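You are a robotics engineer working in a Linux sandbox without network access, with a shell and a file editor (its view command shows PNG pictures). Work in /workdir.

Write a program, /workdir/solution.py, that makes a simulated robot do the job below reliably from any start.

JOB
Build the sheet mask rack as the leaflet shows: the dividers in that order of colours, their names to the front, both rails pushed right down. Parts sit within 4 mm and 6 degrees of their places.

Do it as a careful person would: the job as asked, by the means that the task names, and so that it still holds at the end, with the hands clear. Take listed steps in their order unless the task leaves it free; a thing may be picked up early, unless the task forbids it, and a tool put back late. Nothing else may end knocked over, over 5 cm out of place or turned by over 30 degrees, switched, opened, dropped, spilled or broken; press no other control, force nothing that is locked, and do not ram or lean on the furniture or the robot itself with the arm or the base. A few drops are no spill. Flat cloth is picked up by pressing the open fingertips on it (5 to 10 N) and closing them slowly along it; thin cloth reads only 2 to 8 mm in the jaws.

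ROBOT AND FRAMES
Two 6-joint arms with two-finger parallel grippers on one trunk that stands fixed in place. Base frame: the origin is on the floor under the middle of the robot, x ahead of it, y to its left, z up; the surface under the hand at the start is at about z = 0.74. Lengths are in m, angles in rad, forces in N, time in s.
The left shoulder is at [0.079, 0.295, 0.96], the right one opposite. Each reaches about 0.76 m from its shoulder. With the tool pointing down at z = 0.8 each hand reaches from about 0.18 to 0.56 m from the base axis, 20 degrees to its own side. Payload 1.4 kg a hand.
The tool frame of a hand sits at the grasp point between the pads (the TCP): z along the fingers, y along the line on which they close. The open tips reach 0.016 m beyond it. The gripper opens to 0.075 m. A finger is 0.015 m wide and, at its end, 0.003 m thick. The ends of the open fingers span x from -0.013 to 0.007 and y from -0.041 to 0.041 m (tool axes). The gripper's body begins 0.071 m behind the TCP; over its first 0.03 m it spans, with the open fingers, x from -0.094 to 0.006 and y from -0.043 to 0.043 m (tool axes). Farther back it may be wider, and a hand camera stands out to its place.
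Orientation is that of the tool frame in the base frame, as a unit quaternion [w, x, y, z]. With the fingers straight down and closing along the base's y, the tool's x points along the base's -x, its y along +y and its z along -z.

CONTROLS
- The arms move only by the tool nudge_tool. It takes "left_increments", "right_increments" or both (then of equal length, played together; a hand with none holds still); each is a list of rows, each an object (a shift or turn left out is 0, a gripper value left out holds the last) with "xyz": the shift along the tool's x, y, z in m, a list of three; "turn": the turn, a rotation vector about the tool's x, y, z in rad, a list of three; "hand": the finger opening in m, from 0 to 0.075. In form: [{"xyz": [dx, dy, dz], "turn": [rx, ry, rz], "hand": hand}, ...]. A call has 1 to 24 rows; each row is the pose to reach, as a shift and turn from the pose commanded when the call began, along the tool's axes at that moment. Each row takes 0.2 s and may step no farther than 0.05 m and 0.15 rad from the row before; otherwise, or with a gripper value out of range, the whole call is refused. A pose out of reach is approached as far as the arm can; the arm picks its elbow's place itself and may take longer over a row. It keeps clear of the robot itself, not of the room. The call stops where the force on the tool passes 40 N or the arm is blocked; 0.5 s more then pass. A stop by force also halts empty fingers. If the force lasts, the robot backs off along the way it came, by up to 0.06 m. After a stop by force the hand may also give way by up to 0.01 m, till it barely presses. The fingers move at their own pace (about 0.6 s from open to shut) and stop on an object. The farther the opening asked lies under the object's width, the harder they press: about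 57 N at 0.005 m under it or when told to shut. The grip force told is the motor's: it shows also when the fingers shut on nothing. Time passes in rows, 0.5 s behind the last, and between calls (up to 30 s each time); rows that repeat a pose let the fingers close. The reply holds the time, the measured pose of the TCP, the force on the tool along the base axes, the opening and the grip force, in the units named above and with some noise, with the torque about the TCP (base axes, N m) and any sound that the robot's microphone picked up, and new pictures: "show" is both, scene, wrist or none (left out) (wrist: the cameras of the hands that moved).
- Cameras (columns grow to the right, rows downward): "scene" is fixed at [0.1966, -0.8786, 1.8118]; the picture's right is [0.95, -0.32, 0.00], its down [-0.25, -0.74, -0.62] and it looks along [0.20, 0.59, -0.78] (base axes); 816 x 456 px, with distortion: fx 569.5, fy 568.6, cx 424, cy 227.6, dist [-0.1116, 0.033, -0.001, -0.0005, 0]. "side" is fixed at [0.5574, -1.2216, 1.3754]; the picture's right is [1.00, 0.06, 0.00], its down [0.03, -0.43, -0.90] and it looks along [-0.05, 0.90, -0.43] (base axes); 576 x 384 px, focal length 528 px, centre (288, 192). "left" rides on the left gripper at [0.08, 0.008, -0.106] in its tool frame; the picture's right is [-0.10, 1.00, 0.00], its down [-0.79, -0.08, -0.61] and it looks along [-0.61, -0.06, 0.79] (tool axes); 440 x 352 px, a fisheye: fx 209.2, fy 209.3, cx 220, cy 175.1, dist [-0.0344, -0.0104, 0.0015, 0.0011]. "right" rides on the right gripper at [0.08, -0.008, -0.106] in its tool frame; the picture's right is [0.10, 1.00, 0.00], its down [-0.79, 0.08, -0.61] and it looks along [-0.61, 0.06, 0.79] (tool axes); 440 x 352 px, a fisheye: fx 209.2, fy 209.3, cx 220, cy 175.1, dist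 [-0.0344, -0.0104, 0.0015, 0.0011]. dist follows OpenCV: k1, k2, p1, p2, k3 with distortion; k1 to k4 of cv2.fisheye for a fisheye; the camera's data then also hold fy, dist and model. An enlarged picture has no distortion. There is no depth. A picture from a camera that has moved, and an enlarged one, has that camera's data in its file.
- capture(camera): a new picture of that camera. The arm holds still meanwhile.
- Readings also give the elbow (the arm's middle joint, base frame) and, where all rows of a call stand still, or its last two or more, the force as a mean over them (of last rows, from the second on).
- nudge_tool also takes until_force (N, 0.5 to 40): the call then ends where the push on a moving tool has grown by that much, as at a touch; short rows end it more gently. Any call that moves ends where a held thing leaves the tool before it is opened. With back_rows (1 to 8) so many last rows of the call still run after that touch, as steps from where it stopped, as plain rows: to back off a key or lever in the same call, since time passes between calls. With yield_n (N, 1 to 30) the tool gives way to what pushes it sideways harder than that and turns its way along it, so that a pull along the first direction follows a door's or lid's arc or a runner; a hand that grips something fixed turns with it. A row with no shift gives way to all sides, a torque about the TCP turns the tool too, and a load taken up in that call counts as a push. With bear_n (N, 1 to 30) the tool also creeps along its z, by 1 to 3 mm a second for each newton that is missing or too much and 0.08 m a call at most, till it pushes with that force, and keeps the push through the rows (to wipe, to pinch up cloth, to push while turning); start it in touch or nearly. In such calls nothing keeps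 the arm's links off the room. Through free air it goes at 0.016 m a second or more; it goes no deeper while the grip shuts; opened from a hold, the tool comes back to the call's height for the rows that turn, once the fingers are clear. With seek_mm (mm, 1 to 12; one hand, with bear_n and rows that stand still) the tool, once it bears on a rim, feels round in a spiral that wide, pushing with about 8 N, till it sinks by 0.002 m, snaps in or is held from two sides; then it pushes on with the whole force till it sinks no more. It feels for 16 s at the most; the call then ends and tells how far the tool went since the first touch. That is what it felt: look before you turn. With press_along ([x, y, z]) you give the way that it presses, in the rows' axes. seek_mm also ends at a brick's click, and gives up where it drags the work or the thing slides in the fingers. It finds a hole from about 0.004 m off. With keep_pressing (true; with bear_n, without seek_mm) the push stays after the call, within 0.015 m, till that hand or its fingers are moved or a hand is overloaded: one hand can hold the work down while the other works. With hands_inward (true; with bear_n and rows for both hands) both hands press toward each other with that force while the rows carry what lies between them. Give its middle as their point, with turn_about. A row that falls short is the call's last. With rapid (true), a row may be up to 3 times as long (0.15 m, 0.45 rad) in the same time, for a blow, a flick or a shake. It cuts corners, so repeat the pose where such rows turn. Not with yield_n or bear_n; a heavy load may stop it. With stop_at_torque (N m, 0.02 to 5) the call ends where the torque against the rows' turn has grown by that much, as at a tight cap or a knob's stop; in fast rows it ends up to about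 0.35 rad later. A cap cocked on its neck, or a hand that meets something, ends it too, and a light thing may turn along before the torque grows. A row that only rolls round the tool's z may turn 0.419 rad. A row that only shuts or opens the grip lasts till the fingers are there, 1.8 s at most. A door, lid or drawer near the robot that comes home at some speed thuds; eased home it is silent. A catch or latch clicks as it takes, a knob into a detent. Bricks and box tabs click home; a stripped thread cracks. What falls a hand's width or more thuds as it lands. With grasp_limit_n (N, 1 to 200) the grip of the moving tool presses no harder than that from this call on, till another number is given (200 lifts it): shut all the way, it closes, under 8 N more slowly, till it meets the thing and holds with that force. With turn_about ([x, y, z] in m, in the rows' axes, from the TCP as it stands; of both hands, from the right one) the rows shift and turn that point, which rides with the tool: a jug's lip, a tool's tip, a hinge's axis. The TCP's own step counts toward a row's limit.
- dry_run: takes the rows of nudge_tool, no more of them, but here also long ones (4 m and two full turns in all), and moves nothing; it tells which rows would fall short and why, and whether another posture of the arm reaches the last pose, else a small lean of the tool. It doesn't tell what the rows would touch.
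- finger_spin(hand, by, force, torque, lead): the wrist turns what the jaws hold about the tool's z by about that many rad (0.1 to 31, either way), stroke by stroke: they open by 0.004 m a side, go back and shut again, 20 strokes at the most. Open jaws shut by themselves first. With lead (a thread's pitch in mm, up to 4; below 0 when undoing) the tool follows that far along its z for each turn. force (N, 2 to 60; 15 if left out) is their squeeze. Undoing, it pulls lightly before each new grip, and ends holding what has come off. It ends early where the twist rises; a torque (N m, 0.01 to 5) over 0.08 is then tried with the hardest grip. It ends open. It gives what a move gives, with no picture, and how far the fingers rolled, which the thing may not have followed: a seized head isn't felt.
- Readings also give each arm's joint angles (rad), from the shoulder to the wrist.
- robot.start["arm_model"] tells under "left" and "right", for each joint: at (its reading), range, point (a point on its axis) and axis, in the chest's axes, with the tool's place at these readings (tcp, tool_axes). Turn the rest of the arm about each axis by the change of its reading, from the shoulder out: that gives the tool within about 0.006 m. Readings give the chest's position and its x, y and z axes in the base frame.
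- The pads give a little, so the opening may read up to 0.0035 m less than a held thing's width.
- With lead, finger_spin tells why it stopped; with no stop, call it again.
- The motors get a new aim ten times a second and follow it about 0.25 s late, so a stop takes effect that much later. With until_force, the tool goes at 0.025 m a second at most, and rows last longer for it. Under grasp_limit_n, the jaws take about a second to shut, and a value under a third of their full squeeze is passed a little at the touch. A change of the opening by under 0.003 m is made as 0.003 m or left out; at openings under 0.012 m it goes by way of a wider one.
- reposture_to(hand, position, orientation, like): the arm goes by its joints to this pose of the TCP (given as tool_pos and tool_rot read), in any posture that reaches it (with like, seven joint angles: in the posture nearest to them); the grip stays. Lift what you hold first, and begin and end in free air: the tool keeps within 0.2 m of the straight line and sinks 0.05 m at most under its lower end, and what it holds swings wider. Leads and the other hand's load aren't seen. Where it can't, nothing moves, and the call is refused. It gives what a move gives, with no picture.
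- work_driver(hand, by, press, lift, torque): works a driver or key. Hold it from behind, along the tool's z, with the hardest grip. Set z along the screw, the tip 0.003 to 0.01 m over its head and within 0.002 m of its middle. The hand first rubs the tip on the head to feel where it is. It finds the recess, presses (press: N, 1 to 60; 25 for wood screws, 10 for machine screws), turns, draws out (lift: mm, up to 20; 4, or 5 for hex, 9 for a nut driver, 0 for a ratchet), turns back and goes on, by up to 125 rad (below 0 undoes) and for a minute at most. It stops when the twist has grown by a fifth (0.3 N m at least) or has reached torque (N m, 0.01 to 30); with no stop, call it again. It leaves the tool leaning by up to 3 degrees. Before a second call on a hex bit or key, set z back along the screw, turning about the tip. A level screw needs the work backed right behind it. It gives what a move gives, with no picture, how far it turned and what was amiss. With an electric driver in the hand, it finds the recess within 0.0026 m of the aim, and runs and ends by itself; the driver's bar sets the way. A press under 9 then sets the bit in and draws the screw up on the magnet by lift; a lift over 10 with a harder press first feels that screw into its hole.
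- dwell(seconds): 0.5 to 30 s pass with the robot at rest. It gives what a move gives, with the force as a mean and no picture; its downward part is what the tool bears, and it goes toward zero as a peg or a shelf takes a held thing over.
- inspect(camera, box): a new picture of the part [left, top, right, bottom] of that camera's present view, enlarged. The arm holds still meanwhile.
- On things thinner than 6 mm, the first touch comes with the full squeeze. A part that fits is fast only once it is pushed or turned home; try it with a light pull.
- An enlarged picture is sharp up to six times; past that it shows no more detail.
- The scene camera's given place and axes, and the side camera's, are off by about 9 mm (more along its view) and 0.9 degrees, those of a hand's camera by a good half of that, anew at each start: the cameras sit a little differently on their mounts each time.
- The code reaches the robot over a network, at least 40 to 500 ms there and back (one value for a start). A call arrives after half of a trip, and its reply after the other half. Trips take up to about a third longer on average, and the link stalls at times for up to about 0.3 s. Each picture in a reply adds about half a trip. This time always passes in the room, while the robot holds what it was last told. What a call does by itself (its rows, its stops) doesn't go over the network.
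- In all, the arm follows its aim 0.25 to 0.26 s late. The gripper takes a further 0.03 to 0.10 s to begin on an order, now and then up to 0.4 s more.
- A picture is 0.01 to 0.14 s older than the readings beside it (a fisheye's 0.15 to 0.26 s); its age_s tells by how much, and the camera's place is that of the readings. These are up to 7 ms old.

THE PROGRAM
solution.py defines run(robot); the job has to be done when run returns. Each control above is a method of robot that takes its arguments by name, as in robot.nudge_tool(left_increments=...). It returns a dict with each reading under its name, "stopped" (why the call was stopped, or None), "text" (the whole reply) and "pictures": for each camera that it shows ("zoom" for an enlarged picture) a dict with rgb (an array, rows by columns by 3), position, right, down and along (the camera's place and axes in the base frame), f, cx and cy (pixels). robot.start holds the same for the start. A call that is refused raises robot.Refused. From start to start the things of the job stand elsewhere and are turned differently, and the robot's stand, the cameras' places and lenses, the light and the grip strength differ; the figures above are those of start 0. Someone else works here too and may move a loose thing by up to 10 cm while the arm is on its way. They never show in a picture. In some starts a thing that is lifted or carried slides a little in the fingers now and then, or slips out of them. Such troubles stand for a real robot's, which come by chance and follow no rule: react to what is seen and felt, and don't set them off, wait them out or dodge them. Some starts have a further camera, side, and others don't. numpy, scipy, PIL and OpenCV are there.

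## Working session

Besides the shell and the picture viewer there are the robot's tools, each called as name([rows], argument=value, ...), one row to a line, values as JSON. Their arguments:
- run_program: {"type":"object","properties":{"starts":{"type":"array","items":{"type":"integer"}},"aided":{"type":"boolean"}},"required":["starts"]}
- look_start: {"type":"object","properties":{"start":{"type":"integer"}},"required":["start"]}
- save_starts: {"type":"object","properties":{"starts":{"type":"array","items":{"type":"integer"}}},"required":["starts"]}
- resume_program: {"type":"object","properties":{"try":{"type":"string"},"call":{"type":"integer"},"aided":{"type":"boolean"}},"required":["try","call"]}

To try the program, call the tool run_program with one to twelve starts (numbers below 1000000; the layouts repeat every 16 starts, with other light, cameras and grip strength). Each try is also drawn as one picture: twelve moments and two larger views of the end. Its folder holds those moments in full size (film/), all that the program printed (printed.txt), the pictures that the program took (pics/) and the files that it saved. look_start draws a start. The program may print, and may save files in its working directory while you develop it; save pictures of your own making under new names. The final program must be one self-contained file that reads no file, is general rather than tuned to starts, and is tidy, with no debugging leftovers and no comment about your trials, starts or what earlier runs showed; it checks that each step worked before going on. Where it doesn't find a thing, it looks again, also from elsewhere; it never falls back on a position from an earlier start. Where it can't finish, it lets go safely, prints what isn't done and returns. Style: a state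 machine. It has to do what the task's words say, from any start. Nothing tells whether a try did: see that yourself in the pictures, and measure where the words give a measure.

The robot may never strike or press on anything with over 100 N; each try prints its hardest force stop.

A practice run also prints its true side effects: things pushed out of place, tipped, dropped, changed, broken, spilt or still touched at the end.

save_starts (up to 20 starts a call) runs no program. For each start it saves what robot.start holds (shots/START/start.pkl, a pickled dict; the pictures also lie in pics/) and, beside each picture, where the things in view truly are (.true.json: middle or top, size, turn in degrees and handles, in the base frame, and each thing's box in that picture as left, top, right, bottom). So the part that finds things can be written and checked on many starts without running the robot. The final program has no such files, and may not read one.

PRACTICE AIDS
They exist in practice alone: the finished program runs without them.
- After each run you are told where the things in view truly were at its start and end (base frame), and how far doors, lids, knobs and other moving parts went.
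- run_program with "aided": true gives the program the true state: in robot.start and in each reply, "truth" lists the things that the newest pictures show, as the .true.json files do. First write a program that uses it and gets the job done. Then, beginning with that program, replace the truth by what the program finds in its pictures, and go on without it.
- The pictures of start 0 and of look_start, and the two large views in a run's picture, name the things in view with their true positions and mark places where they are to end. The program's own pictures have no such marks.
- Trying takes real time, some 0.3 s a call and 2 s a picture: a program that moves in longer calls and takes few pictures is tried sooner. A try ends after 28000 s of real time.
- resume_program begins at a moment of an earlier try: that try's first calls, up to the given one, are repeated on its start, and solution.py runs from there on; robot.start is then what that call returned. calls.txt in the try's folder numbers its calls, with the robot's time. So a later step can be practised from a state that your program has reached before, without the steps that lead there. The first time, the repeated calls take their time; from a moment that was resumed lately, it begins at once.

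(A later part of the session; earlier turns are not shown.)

```bash
cd /workdir && cat src/d_arm.py src/f_planner.py
```

```text
# -------------------------------------------------------------------------------------- arms

class Setback(Exception):
    """A step did not work out; the part at hand is begun anew."""


class Kinematics:
    """Closed-form kinematics of one arm, for stacks of poses and of joint angles."""

    def __init__(self, start, side):
        model, used = start["arm_model"][side], [0, 1, 3, 4, 5, 6]
        chest = from_axes(start["chest position"], *start["chest axes"])
        self.zero, self.limits = np.array(model["at"])[used], np.array(model["range"])[used]
        self.points = transform(chest, np.array(model["point"])[used])
        self.axes = unit(np.array(model["axis"])[used] @ chest[:3, :3].T)
        self.tool = chest @ from_axes(model["tcp"], *model["tool_axes"])
        (tool,), (points,), (axes,) = self.forward(np.array([[0, 0, np.pi / 2, 0, np.pi / 2, 0]]))
        upper, fore = points[2] - points[1], points[3] - points[2]
        wrist = np.r_[points[4, :2], points[5, 2]]
        self.column = points[0, :2]
        self.shoulder = np.array([points[1, 0] - points[0, 0], points[1, 2]])
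        self.lengths = np.hypot(*upper[::2]), np.hypot(*fore[::2]), wrist[0] - points[3, 0]
        self.slopes = np.arctan2(upper[2], upper[0]), np.arctan2(fore[2], fore[0])
        self.signs = np.sign([axes[0, 2], axes[4, 2], axes[5, 0]])
        self.wrist = transform(invert(tool), wrist)

    def forward(self, joints):
        """The tool's poses, and a point on each joint's axis with that axis."""
        pose, points, axes = np.tile(np.eye(4), (len(joints), 1, 1)), [], []
        for angles, point, axis in zip((joints - self.zero).T, self.points, self.axes):
            points.append(transform(pose, point))
            axes.append(pose[:, :3, :3] @ axis)
            joint = np.tile(np.eye(4), (len(joints), 1, 1))
            joint[:, :3, :3] = Rotation.from_rotvec(angles[:, None] * axis).as_matrix()
            joint[:, :3, 3] = point - joint[:, :3, :3] @ point
            pose = pose @ joint
        return pose @ self.tool, np.stack(points, 1), np.stack(axes, 1)

    def inverse(self, poses):
        """Joint angles, and the reach that is left (below zero where a pose is out of reach)."""
        upper, fore, link = self.lengths
        wrist = transform(poses, self.wrist)
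        dx, dy = (wrist[:, :2] - self.column).T
        swing = np.arctan2(dy, dx)
        cos, sin = np.cos(swing), np.sin(swing)
        x, z = poses[:, :3, 0], poses[:, :3, 2]
        pitch = np.arctan2(z[:, 2], z[:, 0] * cos + z[:, 1] * sin)
        pitch -= 2 * np.pi * (pitch > np.pi / 2)
        out = np.hypot(dx, dy) - link * np.cos(pitch) - self.shoulder[0]
        up = wrist[:, 2] - link * np.sin(pitch) - self.shoulder[1]
        span = np.hypot(out, up)
        bend = np.arccos(np.clip((span ** 2 - upper ** 2 - fore ** 2) / (2 * upper * fore), -1, 1))
        lift = self.slopes[0] - np.arctan2(up, out) - np.arctan2(fore * np.sin(bend), upper + fore * np.cos(bend))
        elbow = bend - self.slopes[0] + self.slopes[1]
        sway = np.arcsin(np.clip(z[:, 1] * cos - z[:, 0] * sin, -1, 1))
        level = np.c_[np.sin(pitch) * cos, np.sin(pitch) * sin, -np.cos(pitch)]
        roll = np.arctan2((np.cross(level, x) * z).sum(1), (level * x).sum(1))
        joints = np.c_[self.signs[0] * swing, lift, np.pi / 2 + elbow, -pitch - lift - elbow,
                       np.pi / 2 + self.signs[1] * sway, self.signs[2] * roll]
        room = np.minimum(joints - self.limits[:, 0], self.limits[:, 1] - joints).min(1)
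        return joints, np.minimum(upper + fore - span, 0.25 * (room - 0.03))


class Arm:
    """One arm with its hand in the model. Poses are true ones: the readings' error is learnt."""

    # Offsets of the joints, their sag, and the model's place against the robot's frame.
    ERROR_SIZES = np.r_[np.array([1.5, 2, 2, 2, 2, 2, 0, 2, 2, 8, 4, 0]) * DEG, spread([10, 10, 4], [0.4, 0.4, 2.5])]
    LOOK_NOISE = spread(2, 0.5)

    def __init__(self, robot, side):
        self.robot, self.side = robot, side
        self.sign = 1 if side == "left" else -1
        self.kinematics = Kinematics(robot.start, side)
        self.hand = Body(side + " hand", PalmShape())
        self.fingers = [Body(side + " finger", FingerShape(s), parent=self.hand) for s in (-1, 1)]
        self.load, self.calibrated, self.fell_short = None, False, False
        self.lessons, self.last_look = [], None
        self.weights, self.cover = np.zeros(len(self.ERROR_SIZES)), np.eye(len(self.ERROR_SIZES))
        self.take_readings(robot.start)
        self.lens = robot.start["pictures"][side]
        mount = from_axes(*(self.lens[key] for key in ("position", "right", "down", "along")))
        self.camera = Camera(side + " camera", parent=self.hand, local=invert(self.read) @ mount)

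    @property
    def pose(self):
        return self.hand.local

    def take_readings(self, reply):
        w, *xyz = reply[self.side + "_tool_rot"]
        self.read = frame(reply[self.side + "_tool_pos"], Rotation.from_quat([*xyz, w]).as_rotvec())
        self.width, self.force = reply[self.side + "_grip_width"], np.array(reply[self.side + "_force"])
        self.hand.local = self.offset(self.read[None], self.error(self.read[None]))[0]
        for finger in self.fingers:
            finger.local = frame(EY * finger.shape.side * self.width / 2)

    @staticmethod
    def offset(poses, errors):
        result = poses.copy()
        result[:, :3, 3] += errors[:, :3]
        result[:, :3, :3] = Rotation.from_rotvec(errors[:, 3:]).as_matrix() @ poses[:, :3, :3]
        return result

    def error_terms(self, poses):
        _, points, axes = self.kinematics.forward(self.kinematics.inverse(poses)[0])
        tip, mass = poses[:, None, :3, 3], transform(poses, [-0.044, 0, -0.12])[:, None]
        joints = np.concatenate([np.cross(axes, tip - points), axes], 2)
        sag = joints * (np.cross(mass - points, -EZ) * axes).sum(2)[..., None]
        place = np.tile(np.eye(6), (len(poses), 1, 1))
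        place[:, 3:, :3] = np.cross(np.eye(3), tip - [0.45, -0.1, TABLE])
        return np.swapaxes(np.concatenate([joints, sag, place], 1), 1, 2) * self.ERROR_SIZES

    def nearness(self, poses):
        """From 1 at the pose of the last look to 0 far from it."""
        if self.last_look is None:
            return np.zeros(len(poses))
        gap = poses[:, :3] - self.last_look[0][:3]
        return np.exp(-(gap[:, :, 3] ** 2).sum(1) / 0.15 ** 2 - (gap[:, :, :3] ** 2).sum((1, 2)) / 0.7 ** 2)

    def error(self, poses):
        rest = 0 if self.last_look is None else self.nearness(poses)[:, None] * self.last_look[1]
        return self.error_terms(poses) @ self.weights + rest

    def doubt(self):
        return self.doubt_at(self.read)

    def doubt_at(self, pose):
        """How far the hand may be from where the model has it."""
        terms = self.error_terms(pose[None])[0]
        variance = np.diag(terms @ self.cover @ terms.T) + 2 * self.LOOK_NOISE ** 2
        size = np.sqrt(variance.reshape(2, 3).mean(1)).repeat(3)
        return np.maximum(size * np.sqrt(1 - self.nearness(pose[None])[0]), spread(1.5, 0.4))

    def learn(self):
        """Takes the hand's pose in the model, as a look has just found it, for the true one."""
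        error = np.r_[self.pose[:3, 3] - self.read[:3, 3],
                      Rotation.from_matrix(self.pose[:3, :3] @ self.read[:3, :3].T).as_rotvec()]
        terms = self.error_terms(self.read[None])[0]
        if self.nearness(self.read[None])[0] > 0.9:
            self.lessons.pop()
        self.lessons.append(np.c_[terms, error] / self.LOOK_NOISE[:, None])
        table = np.vstack(self.lessons[-25:])
        self.cover = np.linalg.inv(table[:, :-1].T @ table[:, :-1] + np.eye(len(self.weights)))
        self.weights = self.cover @ table[:, :-1].T @ table[:, -1]
        self.last_look = self.read, error - terms @ self.weights

    def as_read(self, poses):
        """What the readings will say when the hand truly is at these poses."""
        read = poses = np.array(poses)
        for _ in range(3):
            read = self.offset(poses, -self.error(read))
        return read

    def solve(self, poses):
        return self.kinematics.inverse(self.as_read(poses))

    def poses_at(self, joints):
        read = self.kinematics.forward(joints)[0]
        return self.offset(read, self.error(read))

    def rods(self, poses):
        """Ends and radii of the elbow, the forearm and the wrist's motors."""
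        _, points, axes = self.kinematics.forward(self.kinematics.inverse(poses)[0])
        wrist = transform(poses, self.kinematics.wrist)
        return [(points[:, 2], 0.6 * points[:, 2] + 0.4 * points[:, 1], 0.07), (points[:, 2], points[:, 3], 0.038),
                (points[:, 3] - 0.015 * axes[:, 3], points[:, 3] + 0.015 * axes[:, 3], 0.038),
                (wrist - 0.012 * axes[:, 4], wrist + 0.064 * axes[:, 4], 0.036)]

    def run(self, rows, **options):
        reply = self.robot.nudge_tool(**{self.side + "_increments": rows}, **options)
        self.take_readings(reply)
        self.fell_short = any("out of reach" in key for key in reply)
        return reply

    def move(self, *poses, pace=25 * MM, rest=1, **options):
        """Goes through the poses in straight lines. Returns why it was stopped, if it was."""
        path = [self.read]
        for goal in self.as_read(poses):
            origin = path[-1]
            step = difference(origin, goal)
            count = max(1, int(np.ceil(max(np.linalg.norm(step[:3]) / pace, np.linalg.norm(step[3:]) / 0.11) - 0.05)))
            path += [moved(origin, step * (k + 1) / count) for k in range(count)]
        path = path[1:] + path[-1:] * rest
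        for first in range(0, len(path), 20):
            steps = [difference(self.read, pose) for pose in path[first:first + 20]]
            if np.linalg.norm(steps[0][:3]) > 0.048 or np.linalg.norm(steps[0][3:]) > 0.145:
                return "fell behind"
            reply = self.run([{"xyz": step[:3].tolist(), "turn": step[3:].tolist()} for step in steps], **options)
            if reply["stopped"]:
                return reply["stopped"]
        return None

    def home_in(self, goal, tolerance):
        """Moves to the goal, and again as long as the joints' friction leaves the hand short of it."""
        for _ in range(2):
            stopped = self.move(goal, pace=12 * MM, rest=4)
            if stopped or (np.abs(difference(goal, self.pose)) < tolerance).all():
                return stopped
        return None

    def grip(self, opening, force=200):
        if abs(opening - self.width) > 1.5 * MM:
            self.run([{"hand": float(opening)}] * 3, grasp_limit_n=force)

    def take(self, part):
        """Shuts the fingers on the part, which lines up with the pads."""
        self.grip(0)
        if not self.feels(part):
            return False
        local = invert(self.pose) @ part.pose
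        normal, left = EY * np.sign(local[1, 0]), unit(local[:3, 1] * [1, 0, 1])
        part.parent, self.load = self.hand, part
        part.local = from_axes(local[:3, 3] * [1, 0, 1], normal, left, np.cross(normal, left))
        return True

    def feels(self, part):
        return -2.6 * MM < self.width - 2 * part.shape.high[0] < 1.5 * MM


# ---------------------------------------------------------------------------------- planning

PLATFORM = ([-300, -600, 0], [150, 600, 925])
FAR = 50 * MM
HAND_CORNERS = np.array([(0, 0, 50), (100, 0, -120), (-96, 0, -64)]) * MM


def clearance(cell, arm, poses, opening=None, loaded=True, ignore=(), table=True):
    """For each pose of the hand, the gap between the arm with its load and all else, up to FAR."""
    poses, gaps = np.array(poses), []
    width = arm.width if opening is None else opening
    movers = [(arm.hand.shape, np.eye(4))] + [(f.shape, frame(EY * f.shape.side * width / 2)) for f in arm.fingers]
    if arm.load and loaded:
        movers.append((arm.load.shape, arm.load.local))
    others = [body for body in cell.bodies() if not body.rides_on(arm.hand) and body not in ignore]
    cloud = np.vstack([transform(body.rest_pose, body.shape.surface) for body in others])
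    solids = [body for body in others if not isinstance(body.shape, Board)]
    other = cell.other(arm)
    rods = [] if other.hand in ignore else [(a[0], b[0], radius) for a, b, radius in other.rods(other.pose[None])]

    def room(points):
        """The distance from points to the table, the robot's platform and the other arm."""
        fixed = [points[..., 2] - TABLE, box_distance(points, *PLATFORM)] if table else []
        return np.minimum.reduce(fixed + [rod_distance(points, *rod) for rod in rods])

    for shape, local in movers:
        placed = poses @ local
        inner = transform(invert(placed), cloud)
        near = ((inner > shape.low - FAR) & (inner < shape.high + FAR)).all(-1)
        distances = np.full(near.shape, FAR)
        distances[near] = shape.distance(inner[near])
        points = transform(placed, shape.surface[::3] if isinstance(shape, Board) else shape.surface)
        gaps += [distances.min(1), room(points).min(1)]
        for body in solids:
            inner = transform(invert(body.pose), points)
            near = ((inner > body.shape.low - FAR) & (inner < body.shape.high + FAR)).all(-1)
            distances = np.full(near.shape, FAR)
            distances[near] = body.shape.distance(inner[near])
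            gaps.append(distances.min(1))
    for a, b, radius in arm.rods(poses):
        gaps.append(rod_distance(cloud[::2], a[:, None], b[:, None], radius).min(1))
        gaps.append(room(np.linspace(a, b, 4)).min(0) - radius)
    return np.minimum.reduce(gaps)


def swing(arm, a, b, spacing=18 * MM):
    """The poses from a to b when all joints turn evenly."""
    (start, end), _ = arm.solve([a, b])
    probe = transform(arm.kinematics.forward(np.linspace(start, end, 9))[0], HAND_CORNERS)
    length = np.linalg.norm(np.diff(probe, axis=0), axis=2).max(1).sum()
    return np.concatenate([arm.poses_at(np.linspace(start, end, int(length / spacing) + 2))[1:-1], [b]])


def detours(cell, arm, pose, count):
    """A few free poses round about this one, well spread."""
    inward = unit(np.r_[arm.kinematics.column - pose[:2, 3], 0])
    ways = [EZ, inward, unit(np.cross(pose[:3, 1], EZ))]
    shifts = lattice([0, 0.04, 0.08, 0.13, 0.19], [0, 0.05, 0.11], [-0.17, -0.08, 0, 0.08, 0.17]) @ ways
    shifts = np.vstack([shifts[1:], -0.05 * pose[:3, 2], -0.1 * pose[:3, 2]])
    poses = np.array([shifted(pose, shift) for shift in shifts])
    poses = poses[arm.solve(poses)[1] > 8 * MM]
    if not len(poses):
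        return []
    places = poses[:, :3, 3] - pose[:3, 3]
    merits = clearance(cell, arm, poses) - 0.15 * np.linalg.norm(places * [1, 1, 0.4], axis=1)
    chosen = []
    for _ in range(min(count, len(poses))):
        chosen.append(merits.argmax())
        merits -= 0.06 * np.exp(-(np.linalg.norm(places - places[chosen[-1]], axis=1) / 0.06) ** 2)
    return list(poses[chosen])


def stand_off(cell, arm, pose):
    """A pose near this one that is safe even before the hand has had a look."""
    poses = [pose @ frame(EZ * -back * MM) for back in (15, 35, 55)] + detours(cell, arm, pose, 3)
    gaps, reach = clearance(cell, arm, poses), arm.solve(poses)[1]
    return poses[np.argmax(np.minimum(gaps, 12 * MM + 4 * arm.doubt_at(pose)[0]) - (reach < 8 * MM))]


def route(cell, arm, goal):
    """A way to the goal that keeps well clear of everything, by a lazy search over detours."""
    least_gap = min(2 * MM, clearance(cell, arm, [arm.pose, goal]).min() - 0.5 * MM)
    least_reach = min(2 * MM, arm.solve([arm.pose])[1][0] - 1 * MM)

    def price(poses):
        gaps = clearance(cell, arm, poses)
        if (gaps < least_gap).any() or (arm.solve(poses)[1] < least_reach).any():
            return np.inf
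        return len(poses) + 3 + (30 * (1 - gaps / FAR) ** 3 + 150 * (1 - gaps / FAR) ** 12).sum()

    direct = swing(arm, arm.pose, goal)
    if price(direct) < 2 * len(direct) + 3:
        return direct
    nodes = [arm.pose, goal]
    for pose, count in ((arm.pose, 6), (goal, 6), (direct[len(direct) // 2], 4)):
        nodes += detours(cell, arm, pose, count)
    corners = transform(np.array(nodes), HAND_CORNERS)
    steps = np.linalg.norm(corners[:, None] - corners, axis=3).max(2) / (18 * MM) + 3
    costs, ways = steps * (1 - np.eye(len(nodes))), {}
    while True:
        total, before = dijkstra(costs, indices=0, return_predecessors=True)
        if total[1] == np.inf:
            return None
        legs = [(before[1], 1)]
        while legs[0][0]:
            legs.insert(0, (before[legs[0][0]], legs[0][0]))
        if all(leg in ways for leg in legs):
            return np.concatenate([ways[leg] for leg in legs])
        for a, b in legs:
            if (a, b) not in ways:
                ways[a, b] = swing(arm, nodes[a], nodes[b])
                costs[a, b] = price(ways[a, b])


def overview(arm, place):
    """The pose within reach from which the camera best looks down on this place of the table."""
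    trials = lattice(range(-160, 81, 20), range(-120, 121, 30), range(-30, 31, 10), (0, -10, -20))
    poses = np.array([frame([*place, TABLE] + np.array([x, y, 0]) * MM, np.array([roll, pitch, 0]) * DEG)
                      @ tool_pose([-0.025, 0, 0.24], np.pi, 0) for x, y, roll, pitch in trials])
    poses[:, 2, 3] = np.maximum(poses[:, 2, 3], 0.965)
    able = (arm.solve(poses)[1] > 10 * MM) & (poses[:, 0, 3] > 0.26)
    return poses[np.argmin(np.linalg.norm(trials * [1, 1, 1.5, 2], axis=1) + 1000 * ~able)]


def vantage(cell, arm, points, normal, visits=()):
    """Poses from which the arm's camera sees the points on a face at a slant, the best first.

    They keep clear of the other hand, also at the poses that it is to visit.
    """
    middle, mount, other = points.mean(0), invert(arm.camera.local), cell.other(arm)
    bearing = np.arctan2(normal[1], normal[0])
    poses, merits = [], []
    for turn, rise, distance, roll in lattice(range(-75, 76, 15), (28, 40, 52, 64), (0.25, 0.3, 0.36, 0.45), range(0, 360, 30)):
        eye = frame(middle, EZ * (bearing + turn * DEG)) @ frame(turn=-EY * rise * DEG) @ frame(EX * distance)
        poses.append(eye @ from_axes([0, 0, 0], EY, -EZ, -EX) @ frame(turn=EZ * roll * DEG) @ frame(turn=-EX * 22 * DEG) @ mount)
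        merits.append(-((abs(turn) - 20) / 45) ** 2 - ((rise - 36) / 25) ** 2 - 4 * distance)
    poses, merits = np.array(poses), np.array(merits)
    joints, reach = arm.solve(poses)
    merits += cell.whims(len(poses)) - 0.15 * np.abs(joints - arm.solve([arm.pose])[0]).max(1)
    order = best_few(np.where(reach > 20 * MM, merits, -np.inf), 400)
    if not len(order):
        return []
    gaps = np.full(len(order), FAR)
    for visit in (other.pose, *visits):
        with other.hand.imagined_at(visit):
            gaps = np.minimum(gaps, clearance(cell, arm, poses[order]))
    merits[order] -= np.where(gaps > 20 * MM, 7 * (1 - gaps / FAR), np.inf)
    order = order[best_few(merits[order], 30)]
    others = [body for body in cell.bodies() if not body.rides_on(arm.hand)]
    for i in order:
        eye = (poses[i] @ arm.camera.local)[:3, 3]
        merits[i] -= 4 * np.mean(np.any([body.blocks(eye, points, 0.0) for body in others], axis=0))
    return list(poses[order[np.argsort(-merits[order])]])


def fingertip_poses(places):
    """Poses of the hand with its tips at each (x, y, z), for a heading and a lean in degrees."""
    return np.array([tool_pose(place[:3] * MM, *place[3:] * DEG) @ frame([-1 * MM, 0, -16 * MM]) for place in places])


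@cache
def grips_for(part):
    """Places of the hand in the part's frame, and how good a hold each gives."""
    if part.is_rail:
        places = lattice([0], GROOVES[1:] + 14, [14.5], [-90, 90], [-40, -20, 0, 20])
        return fingertip_poses(places), -0.5 * (places[:, 1] / 70) ** 2 - 0.3 * ((places[:, 4] - 20) / 40) ** 2
    places = lattice(range(-45, 46, 15), np.arange(46, 125, 10), range(-75, 31, 15), [-90, 90])
    poses = np.array([tool_pose([0, y * MM, z * MM], heading * DEG, lean * DEG) for y, z, lean, heading in places])
    slide = np.arange(0, 60) * MM
    pad = transform(poses, [0, 0, 8 * MM])[:, None]
    hold = np.minimum(*((part.shape.face_distance(pad + slide[:, None] * way) < -3 * MM).cumprod(1).sum(1)
                        for way in (EZ, -poses[:, None, :3, 2])))
    palm = transform(invert(poses), part.shape.surface)
    free = PalmShape().distance(palm).min(1) > 10 * MM
    merits = np.minimum(hold, 42) / 25 - (places[:, 0] / 70) ** 2 - 0.5 * ((places[:, 2] + 25) / 50) ** 2
    keep = free & (hold >= 18)
    return poses[keep], merits[keep]


ENOUGH_REACH = 12 * MM
HANDS_APART = 25 * MM
HANDOVER_COST, REGRIP_COST = 2, 5


def reach_at(arm, poses, backs):
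    """The reach that is left at each grasp, just above it, and backed off from it."""
    return np.minimum.reduce([arm.solve(p)[1] for p in (poses, shifted(poses, EZ * 30 * MM), backs)])


def rate(cell, arm, body, place, grips, opening, leeway=0.0):
    """How well the hand can take or leave a body at a place by each grip; minus infinity where it can't."""
    poses, backs = place @ grips, place @ body.shape.backed_off(grips)
    reach = reach_at(arm, poses, backs)
    merits = np.full(len(poses), -np.inf)
    able = reach > ENOUGH_REACH - 2.5 * leeway
    if able.any():
        other = cell.other(arm)
        ignore = [body, other.hand, *other.fingers]
        gap = np.minimum(*(clearance(cell, arm, stage[able], opening, False, ignore) for stage in (poses, backs)))
        merits[able] = np.where(gap > 1 * MM - leeway, 0, -np.inf) - 1.5 * (1 - np.minimum(gap / (9 * MM), 1)) ** 2 \
            - 1.5 * (1 - np.minimum(reach[able] / (50 * MM), 1)) ** 2
    return merits + cell.whims(len(poses))


def best_few(merits, count):
    order = np.argsort(-merits)[:count]
    return order[merits[order] > -np.inf]


def hand_gaps(grips, others):
    """The gap between two hands on one part, for each pair of their grips."""
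    shapes = [(PalmShape(), np.eye(4))] + [(FingerShape(s), frame(EY * s * 8 * MM)) for s in (-1, 1)]
    cloud = np.vstack([transform(local, shape.surface) for shape, local in shapes])

    def one_way(a, b):
        points = transform(invert(a)[:, None] @ b[None], cloud)
        return np.minimum.reduce([shape.distance(points - local[:3, 3]).min(-1) for shape, local in shapes[:2]])

    return np.minimum(one_way(grips, others), one_way(others, grips).T)


MEETING_PLACES = lattice([0.33, 0.40, 0.47], [-0.08, 0, 0.08], [0.93, 0.99], [-20, 0, 20], [-40, -20, 0], range(-45, 46, 15))
MEETING_POSES = np.array([frame(place[:3], EZ * place[3] * DEG) @ frame(turn=EY * place[4] * DEG)
                          @ frame(turn=EX * place[5] * DEG) for place in MEETING_PLACES])


def meeting(cell, part, giver, grip, take):
    """A pose of the part in which both hands can hold it with these grips, if there is one."""
    taker = cell.other(giver)
    grip_back, take_back = part.shape.backed_off(np.array([grip, take]))
    reach = np.minimum(reach_at(giver, MEETING_POSES @ grip, MEETING_POSES @ grip_back),
                       reach_at(taker, MEETING_POSES @ take, MEETING_POSES @ take_back))
    merits = np.minimum(reach, 60 * MM) / (15 * MM) - np.abs(MEETING_PLACES[:, 3:]).sum(1) / 60
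    for pose in MEETING_POSES[best_few(np.where(reach > 18 * MM, merits, -np.inf), 12)]:
        gaps = []
        for arm, own, other in ((taker, [take, take_back], grip), (giver, [grip, grip_back], take)):
            with cell.other(arm).hand.imagined_at(pose @ other):
                gaps.append(clearance(cell, arm, pose @ own, part.wide, False, [part]))
        if np.min(gaps) > HANDS_APART:
            return pose
    return None


def choose_handover(cell, part, giver, grip, taking):
    """The other hand's grip and the part's pose for a handover, given that hand's merits for its grips."""
    takes = grips_for(part)[0][best_few(taking, 150)]
    for take in takes[hand_gaps(grip[None], takes)[0] > HANDS_APART][:25] if len(takes) else ():
        place = meeting(cell, part, giver, grip, take)
        if place is not None:
            return take, place
    return None


def choose_grasp(cell, part, picking, setting, staging):
    """The best hand and grip for a pick, given how each hand rates each grip for each step.

    The same hand sets the part, or hands it over, or stands it in the front groove to grip it anew.
    """
    grips, options = grips_for(part)[0], []
    regrip = max(merits.max() for merits in setting.values()) - REGRIP_COST
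    for arm in picking:
        direct, taking = picking[arm] + setting[arm], setting[cell.other(arm)]
        for merits in (direct, picking[arm] + staging[arm] + regrip):
            options += [(merits[i], arm, i, False) for i in best_few(merits, 1)]
        if picking[arm].max() + taking.max() - HANDOVER_COST > direct.max():
            picks, takes = best_few(picking[arm], 120), best_few(taking, 100)
            after = np.where(hand_gaps(grips[picks], grips[takes]) > HANDS_APART + 10 * MM, taking[takes], -np.inf).max(1)
            options += [(picking[arm][i] + merit - HANDOVER_COST, arm, i, True) for i, merit in zip(picks, after)]
    for i in best_few(np.array([option[0] for option in options]), 150):
        _, arm, pick, handed_over = options[i]
        if not handed_over or choose_handover(cell, part, arm, grips[pick], setting[cell.other(arm)]):
            return arm, grips[pick]
    return None
```

```bash
cd /workdir && cat src/e_cell.py
```

```text
# ---------------------------------------------------------------------------- the table's model

# The leaflet's plates from the back to the front: colour, shoulder height and place of the tab.
PLATES = (("white", 135, None), ("olive", 97, -34.5), ("cucumber", 97, 0), ("blueberry", 97, 34.5),
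          ("pomegranate", 85, -34.5), ("honey", 85, 0), ("aloe", 85, 34.5))
NOTCH_FLOOR, EAR_TOP = 62 * MM, 70 * MM
RAIL_TEETH = 11 * MM
MOST_SWAY = 3.6 * DEG
RAIL_IN_TRAY = frame([-92 * MM, 0, TrayShape.FLOOR])


class Stand(Body):
    """The base or a tray; drawn is how far the robot has pulled it towards itself."""

    def __init__(self, name, shape, colour, first_look):
        super().__init__(name, shape, colour, local=frame([0.42, first_look, TABLE]))
        self.drawn, self.slots_seen_used = 0.0, set()


class Part(Body):
    """A plate or a rail, with its seat on the base."""

    def __init__(self, name, shape, colour, seat):
        super().__init__(name, shape, colour)
        self.seat = seat
        self.is_rail = colour == "wood"
        self.known = self.placed = False
        # Finger openings to come at it and to leave it, how high it may seem to stand when it is home,
        # and where it waits above its seat.
        self.wide, self.narrow = 2 * shape.high[0] + np.array([22, 3 if self.is_rail else 5]) * MM
        self.play = (2.5 if self.is_rail else 5) * MM
        self.waiting = np.array([0, np.sign(seat[1, 3]) * 25, 45] if self.is_rail else [-25, 0, 50]) * MM

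    @property
    def rest_pose(self):
        """Plates sway freely in their slots, so they count as upright."""
        return upright(self.pose) if isinstance(self.parent, Stand) else self.pose

    def lowered(self, shift, tilt, turn=0.0):
        """A rail's pose on the base: shifted to the back, outward and up, its top tilted outward."""
        outward = np.sign(self.seat[1, 3])
        pivot = frame(self.seat[:3, 3] + EZ * RAIL_TEETH)
        step = frame(np.multiply(shift, [MM, outward * MM, MM]), -EX * outward * tilt * DEG)
        return pivot @ step @ invert(pivot) @ self.seat @ frame(turn=EZ * turn)

    def reseat(self, lean=None):
        """Keeps a placed part within the play of its seat; given a lean, as the rack would stand then."""
        if self.placed:
            play = spread([1, 4, 0], 0) if self.is_rail else spread([0, 1, 0], EY * MOST_SWAY / DEG)
            step = np.clip(difference(self.seat, self.local), -play, play)
            if lean is not None:
                step[1 if self.is_rail else 4] = -lean * NOTCH_FLOOR if self.is_rail else lean
            self.local = moved(self.seat, step)

    def slack(self):
        """How freely it may lie where it is."""
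        if not isinstance(self.parent, Stand):
            return spread([0.7, 2, 2], [1.5, 0.6, 0.6])
        if self.placed:
            return spread([0.5, 1, 0], [0, 1, 0]) if self.is_rail else spread([0.3, 1, 0.3], [0.3, 1.5, 0.3])
        return spread([2, 2, 0], [0, 0, 1]) if self.is_rail else spread([0.4, 1.5, 0], [0, 2, 0.4])


class Cell:
    """What is where, and the looking that keeps it so."""

    def __init__(self, robot):
        self.robot = robot
        self.arms = {side: Arm(robot, side) for side in ("right", "left")}
        self.base = Stand("base", BaseShape(), "wood", -0.13)
        self.trays = {side: Stand(side + " tray", TrayShape(), "grey", y) for side, y in (("right", -0.40), ("left", 0.16))}
        self.stands = []
        self.plates = [Part("back plate" if tab is None else colour + " divider", plate_shape(shoulder, tab), colour,
                            frame([x, 0, BaseShape.FLOOR])) for x, (colour, shoulder, tab) in zip(BaseShape.SLOTS, PLATES)]
        self.rails = {side: Part(side + " rail", rail_shape(), "wood",
                                 frame([0, y * MM, BaseShape.FLOOR + NOTCH_FLOOR - RAIL_TEETH], EZ * np.pi / 2))
                      for side, y in (("left", 66.5), ("right", -66.5))}
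        self.parts = self.plates + list(self.rails.values())
        self.setbacks, self.random = 0, np.random.default_rng(0)

    def whims(self, count):
        """Noise for the planner's merits, so that after a setback it chooses differently."""
        return self.random.normal(0, 0.1 * min(self.setbacks, 4), count)

    def other(self, arm):
        return self.arms["left" if arm.side == "right" else "right"]

    def bodies(self):
        hands = [body for arm in self.arms.values() for body in (arm.hand, *arm.fingers)]
        return hands + self.stands + [part for part in self.parts if part.known]

    def riders(self, stand):
        return [part for part in self.parts if part.known and part.parent is stand]

    def fixtures(self, stand):
        """The stand and those of its parts that cannot be shifted on it."""
        return [stand] + [part for part in self.riders(stand) if part.placed or not part.is_rail]

    def free_slots(self, stand, among):
        return [frame([x, 0, stand.shape.FLOOR]) for x in sorted(among)
                if all(part.is_rail or abs(part.local[0, 3] - x) > 14 * MM for part in self.riders(stand))]

    def sways(self):
        """How far each plate on the base leans to the back at the height of the rails."""
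        return np.array([transform(plate.local, EZ * EAR_TOP)[0] - plate.seat[0, 3] for plate in self.plates])

    def view(self, arm, points=None):
        """A new picture from the arm's camera, enlarged round the points if there are any."""
        if points is None:
            return View(self.robot.capture(camera=arm.side)["pictures"][arm.side], arm.camera)
        pixels = np.clip(View(arm.lens, arm.camera).project(points), [85, 35], [355, 270])
        half = np.clip(np.ptp(pixels, axis=0).max() / 2 + 9, 36, 120)
        middle = np.clip((pixels.min(0) + pixels.max(0)) / 2, [80 + half, 30 + half], [360 - half, 300 - half])
        box = np.r_[middle - half, middle + half].round().astype(int).tolist()
        return View(self.robot.inspect(camera=arm.side, box=box)["pictures"]["zoom"], arm.camera)

    def share(self, views, targets):
        return support(views, self.bodies(), targets)[1]

    def calibrate(self, arm):
        """Finds the camera's true place on the hand from the open fingers in its picture."""
        mount = arm.camera.local
        view = self.view(arm, transform(arm.pose, lattice([7], [-55, 55], [-30, 22]) * MM))
        trials = [(0.7, places_of(arm.camera))]
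        for depth in (-5 * MM, 0, 5 * MM):
            arm.camera.local = mount @ frame(EZ * depth)
            for size in (4, 2):
                fit([view], [], arm.fingers, {arm.camera: spread(size, 0)})
            trials.append((support([view], [], arm.fingers)[1], places_of(arm.camera)))
        arm.calibrated = keep_best(trials) > 0.7
        return arm.calibrated

    def best_of(self, stand, poses, arm, view):
        """Fits the stand from each of the poses and keeps the best. Returns that fit's support."""
        hand, trials, targets = arm.pose, [], self.fixtures(stand)
        for pose in poses:
            arm.hand.local, stand.local = hand, pose
            fit([view], self.bodies(), targets, {arm.hand: arm.doubt(), stand: spread([6, 6, 0], [0, 0, 2])})
            seen, share = support([view], self.bodies(), targets)
            trials.append((share * min(seen / 40, 1), places_of(stand, arm.hand)))
        return keep_best(trials)

    def locate(self, arm, stand, pinned=False):
        """Searches the table round the stand's last place for it. Pinned, it places the hand instead.

        A find counts only if the whole stand is in the picture; less is kept as a hint.
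        """
        before, hand, shape = stand.local, arm.pose, stand.shape
        stand.local = frame(before[:3, 3])
        turns = np.arange(-45, 46, 3) * DEG
        view = self.view(arm)
        poses = sweep(view, stand, self.bodies(), shifted(stand.local, EZ * shape.TOP), (0.18, 0.16), turns)
        slots = np.array([frame(EX * k * (shape.SLOTS[0] - shape.SLOTS[1])) for k in (0, -1, 1, 2, 3)])
        self.best_of(stand, [*(poses[0] @ slots), *poses[1:], before], arm, view)
        view = self.view(arm, transform(stand.pose, shape.surface * [1.4, 1.15, 1]))
        self.best_of(stand, stand.local @ slots[:3], arm, view)
        share = self.best_of(stand, [stand.local], arm, view)
        whole = view.contains(view.project(transform(stand.pose, shape.surface))).mean() > 0.93
        if pinned:
            drift = stand.local @ invert(before)
        else:
            turn = Rotation.from_matrix(arm.pose[:3, :3] @ hand[:3, :3].T).as_rotvec()
            drift = frame(arm.pose[:3, 3] * [1, 1, 0], turn * EZ) @ frame(-hand[:3, 3] * [1, 1, 0])
        arm.hand.local, stand.local = invert(drift) @ arm.pose, invert(drift) @ stand.local
        if share < 0.75 or not whole:
            arm.hand.local = hand
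            if share < 0.6:
                stand.local = before
            return False
        if stand not in self.stands:
            self.stands.append(stand)
        if stand is not self.base:
            self.balance(view, stand)
        arm.learn()
        return True

    def balance(self, view, tray):
        """Sets the camera's gains so that the tray's floor has its usual tint."""
        colours = view.colours(tray, tray.shape.face, self.bodies())
        floor = np.median(colours[colours.mean(1) >= np.median(colours.mean(1))], axis=0)
        view.camera.gains = view.camera.gains * (TRAY_TINT * floor.mean() / floor).astype(np.float32)

    def take_stock(self, arm, stand):
        """Finds out which of the missing plates stand in which of the stand's free slots."""
        view = self.view(arm, transform(stand.pose, lattice([-110, 115], [-100, 100], [0, 110]) * MM))
        plates, slots = [plate for plate in self.plates if not plate.known], self.free_slots(stand, stand.shape.SLOTS)
        scores, places = np.zeros((len(plates), len(slots))), {}
        for (i, plate), (j, slot) in itertools.product(enumerate(plates), enumerate(slots)):
            plate.parent, plate.local = stand, slot
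            if self.colour_share(view, plate) > 0.25:
                fit([view], self.bodies(), [plate], {plate: spread([1, 3, 1], [0, 2, 0.5])})
                scores[i, j] = self.colour_share(view, plate) * self.share([view], [plate])
                places[i, j] = shifted(slot, EY * plate.local[1, 3])
        found = [(i, j) for i, j in zip(*linear_sum_assignment(scores, maximize=True)) if scores[i, j] > 0.25]
        for i, j in found:
            plates[i].local, plates[i].known = places[i, j], True
        fit([view], self.bodies(), self.fixtures(stand),
            {part: part.slack() for part in self.fixtures(stand)[1:]} | {arm.hand: spread(1, 0.3)})
        self.settle([arm], [view], stand)
        for i, j in found:
            plates[i].known = self.share([view], [plates[i]]) > 0.55
            if plates[i].known:
                stand.slots_seen_used.add(slots[j][0, 3])

    def find_rail(self, arm, rail, tray):
        """Searches a tray and the table round it for a rail."""
        rail.known = False
        rail.parent, rail.local, others = tray, RAIL_IN_TRAY, self.bodies()
        top = shifted(rail.pose, EZ * rail.shape.high[2])
        for pose in sweep(self.view(arm), rail, others, top, (0.13, 0.13), np.arange(-90, 90, 3) * DEG, 5):
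            in_tray = any(other.shape.distance(transform(invert(other.pose), pose[:3, 3])) < 2 * MM for other in self.trays.values())
            rail.local = invert(tray.pose) @ shifted(pose, -EZ * tray.shape.FLOOR * (not in_tray))
            points = transform(rail.pose, rail.shape.face)
            if all(other.shape.distance(transform(invert(other.pose), points)).min() > 0 for other in others):
                view = self.view(arm, transform(rail.pose, rail.shape.surface * 1.3))
                fit([view], others, [rail], {rail: spread([3, 3, 0], [0, 0, 2])})
                rail.known = support([view], others, [rail])[1] > 0.7
                if rail.known:
                    return

    def colour_share(self, view, plate):
        """How much of a plate's upper front, where it is in sight, has its colour."""
        face = plate.shape.face
        colours = view.colours(plate, face[face[:, 2] > EAR_TOP - 2 * MM] + EX * plate.shape.low[0], self.bodies())
        return likeness(colours, plate.colour).sum() / (len(colours) + 1)

    def settle(self, arms, views, stand):
        """The fine fit of hands, stand, its parts and what the hands hold, all at once."""
        parts = self.riders(stand) + [arm.load for arm in arms if arm.load]
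        free = {arm.hand: spread(2, 0.5) for arm in arms}
        free.update({part: part.slack() for part in parts})
        fit(views, self.bodies(), [stand] + parts, free, rough=False)

    def place_hands(self, views, stand, unrest, by_load):
        """Fits each hand against the stand; if much stays unmatched, once more with a wider search.

        A hand that holds something goes first, so that its load can be a landmark for the other.
        """
        targets = self.fixtures(stand)
        for count, arm in enumerate(sorted(views, key=lambda arm: arm.load is None)):
            doubt = np.hypot(arm.doubt(), count * unrest / 2)
            start, trials = places_of(arm.hand, stand), []
            for freedom, handicap in ((doubt, 0), (np.hypot(doubt, spread(6, 1)), 0.04)):
                restore(start)
                fit([views[arm]], self.bodies(), targets, {arm.hand: freedom, stand: unrest * (count == 0)})
                trials.append((self.share([views[arm]], targets) - handicap, places_of(arm.hand, stand)))
                if keep_best(trials) > 0.86:
                    break
            if by_load and arm.load:
                targets.append(arm.load)

    def look(self, arms, stand, shown=(), unrest=1.0, least=0.65):
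        """Brings the hands and the stand up to date. Returns the views, or None if they don't fit."""
        focus = np.vstack([transform(body.pose, body.shape.surface) for body in (stand, *shown)])
        views = [self.view(arm, focus) for arm in arms]
        riders, holders = self.riders(stand), [arm for arm in arms if arm.load]
        loads, trials = [arm.load for arm in holders], []
        before = places_of(stand, *riders, *loads, *(arm.hand for arm in arms))
        guesses = [(lean, False) for lean in self.likely_leans(stand)]
        if len(views) > 1 and any(not load.is_rail for load in loads):
            guesses.append((None, True))
        for lean, by_load in guesses:
            restore(before)
            for part in riders:
                part.reseat(lean)
            self.place_hands(dict(zip(arms, views)), stand, unrest * spread([3, 3, 0], [0, 0, 1]), by_load)
            for load in loads:
                fit(views, self.bodies(), [load], {load: load.slack() * [1, 3, 3, 2, 1, 1]})
            trials.append((self.share(views, self.fixtures(stand) + loads), places_of(*before)))
        keep_best(trials)
        for part in riders:
            fit(views, self.bodies(), [part], {part: part.slack() if part.is_rail else spread(0, [0, 2.5, 0])})
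        self.settle(arms, views, stand)
        if len(views) > 1 and any(self.follow_slide(arm, views, spread(0, 0)) for arm in holders):
            self.settle(arms, views, stand)
        if not all(self.borne_out(view, stand, least) for view in views):
            restore(before)
            return None
        for rail in self.rails.values():
            if rail in riders and stand is not self.base:
                seen, share = support(views, self.bodies(), [rail])
                rail.known = seen < 20 or share > 0.55
        for arm in arms:
            arm.learn()
        return views

    def likely_leans(self, stand):
        """None for the plates as they were; a full rack may also have swayed as a whole."""
        if stand is not self.base or not all(plate.placed for plate in self.plates):
            return [None]
        was = np.median(self.sways()) / EAR_TOP
        return [None] + [lean for lean in (-MOST_SWAY, 0, MOST_SWAY) if abs(lean - was) > MOST_SWAY / 3]

    def follow_slide(self, holder, views, doubt):
        """Searches the plane of the pads for a held part that is not seen in its place.

        Only a plainly better match between the pads counts. Returns whether there was one.
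        """
        part, hand = holder.load, holder.pose
        share = self.share(views, [part])
        if share > 0.72:
            return False
        trials = [(max(share + 0.12, 0.75), places_of(holder.hand, part))]
        side = next(view for view in views if view.camera is not holder.camera)
        facing = np.sign(transform(invert(hand), side.camera.pose[:3, 3])[1])
        face = hand @ frame(EY * facing * part.shape.high[0], EX * np.pi / 2)
        for pose in sweep(side, part, self.bodies(), face, (0.04, 0.04), np.arange(-60, 61, 3) * DEG):
            holder.hand.local, part.local = hand, invert(hand) @ pose
            fit(views, self.bodies(), [part], {holder.hand: doubt, part: part.slack()})
            if part.shape.face_distance(transform(invert(part.local), EZ * 8 * MM)) < 6 * MM:
                trials.append((self.share(views, [part]), places_of(holder.hand, part)))
        return keep_best(trials) > trials[0][0]

    def look_at_load(self, holder):
        """Finds what one hand holds with the other hand's camera."""
        part, watcher = holder.load, self.other(holder)
        view = self.view(watcher, transform(part.pose, part.shape.surface * 1.3))
        before, doubt = places_of(holder.hand, part), np.hypot(holder.doubt(), watcher.doubt())
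        fit([view], self.bodies(), [part], {holder.hand: doubt, part: part.slack()})
        share, fitted = self.share([view], [part]), places_of(*before)
        restore(before)
        if share < 0.72 and self.follow_slide(holder, [view], doubt):
            return True
        return keep_best([(0.6, before), (share, fitted)]) > 0.6

    def borne_out(self, view, stand, least):
        """Whether the picture shows the stand where the model has it, and not a groove's step away."""
        targets = self.fixtures(stand)
        seen, share = support([view], self.bodies(), targets)
        for x in (-28, 28) if stand is self.base else ():
            with stand.imagined_at(stand.local @ frame(EX * x * MM)):
                share *= self.share([view], targets) < share + 0.03
        return seen > 25 and share > least

    def gap_under(self, views, part, berth):
        """How far a part stands above a berth at its higher end; infinite if it is not seen there."""
        part.parent, part.local = self.base, berth
        if part.is_rail:
            part.local = shifted(berth, EX * np.median(self.sways()))
        fit(views, self.bodies(), [part], {part: spread([0.4, 0.6, 4], [2, 3, 0.3])})
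        part.known = self.share(views, [part]) > 0.6
        if not part.known:
            return np.inf
        ends = lattice([0], [part.shape.low[1], part.shape.high[1]], [0])
        return transform(invert(berth) @ part.local, ends)[:, 2].max()
```

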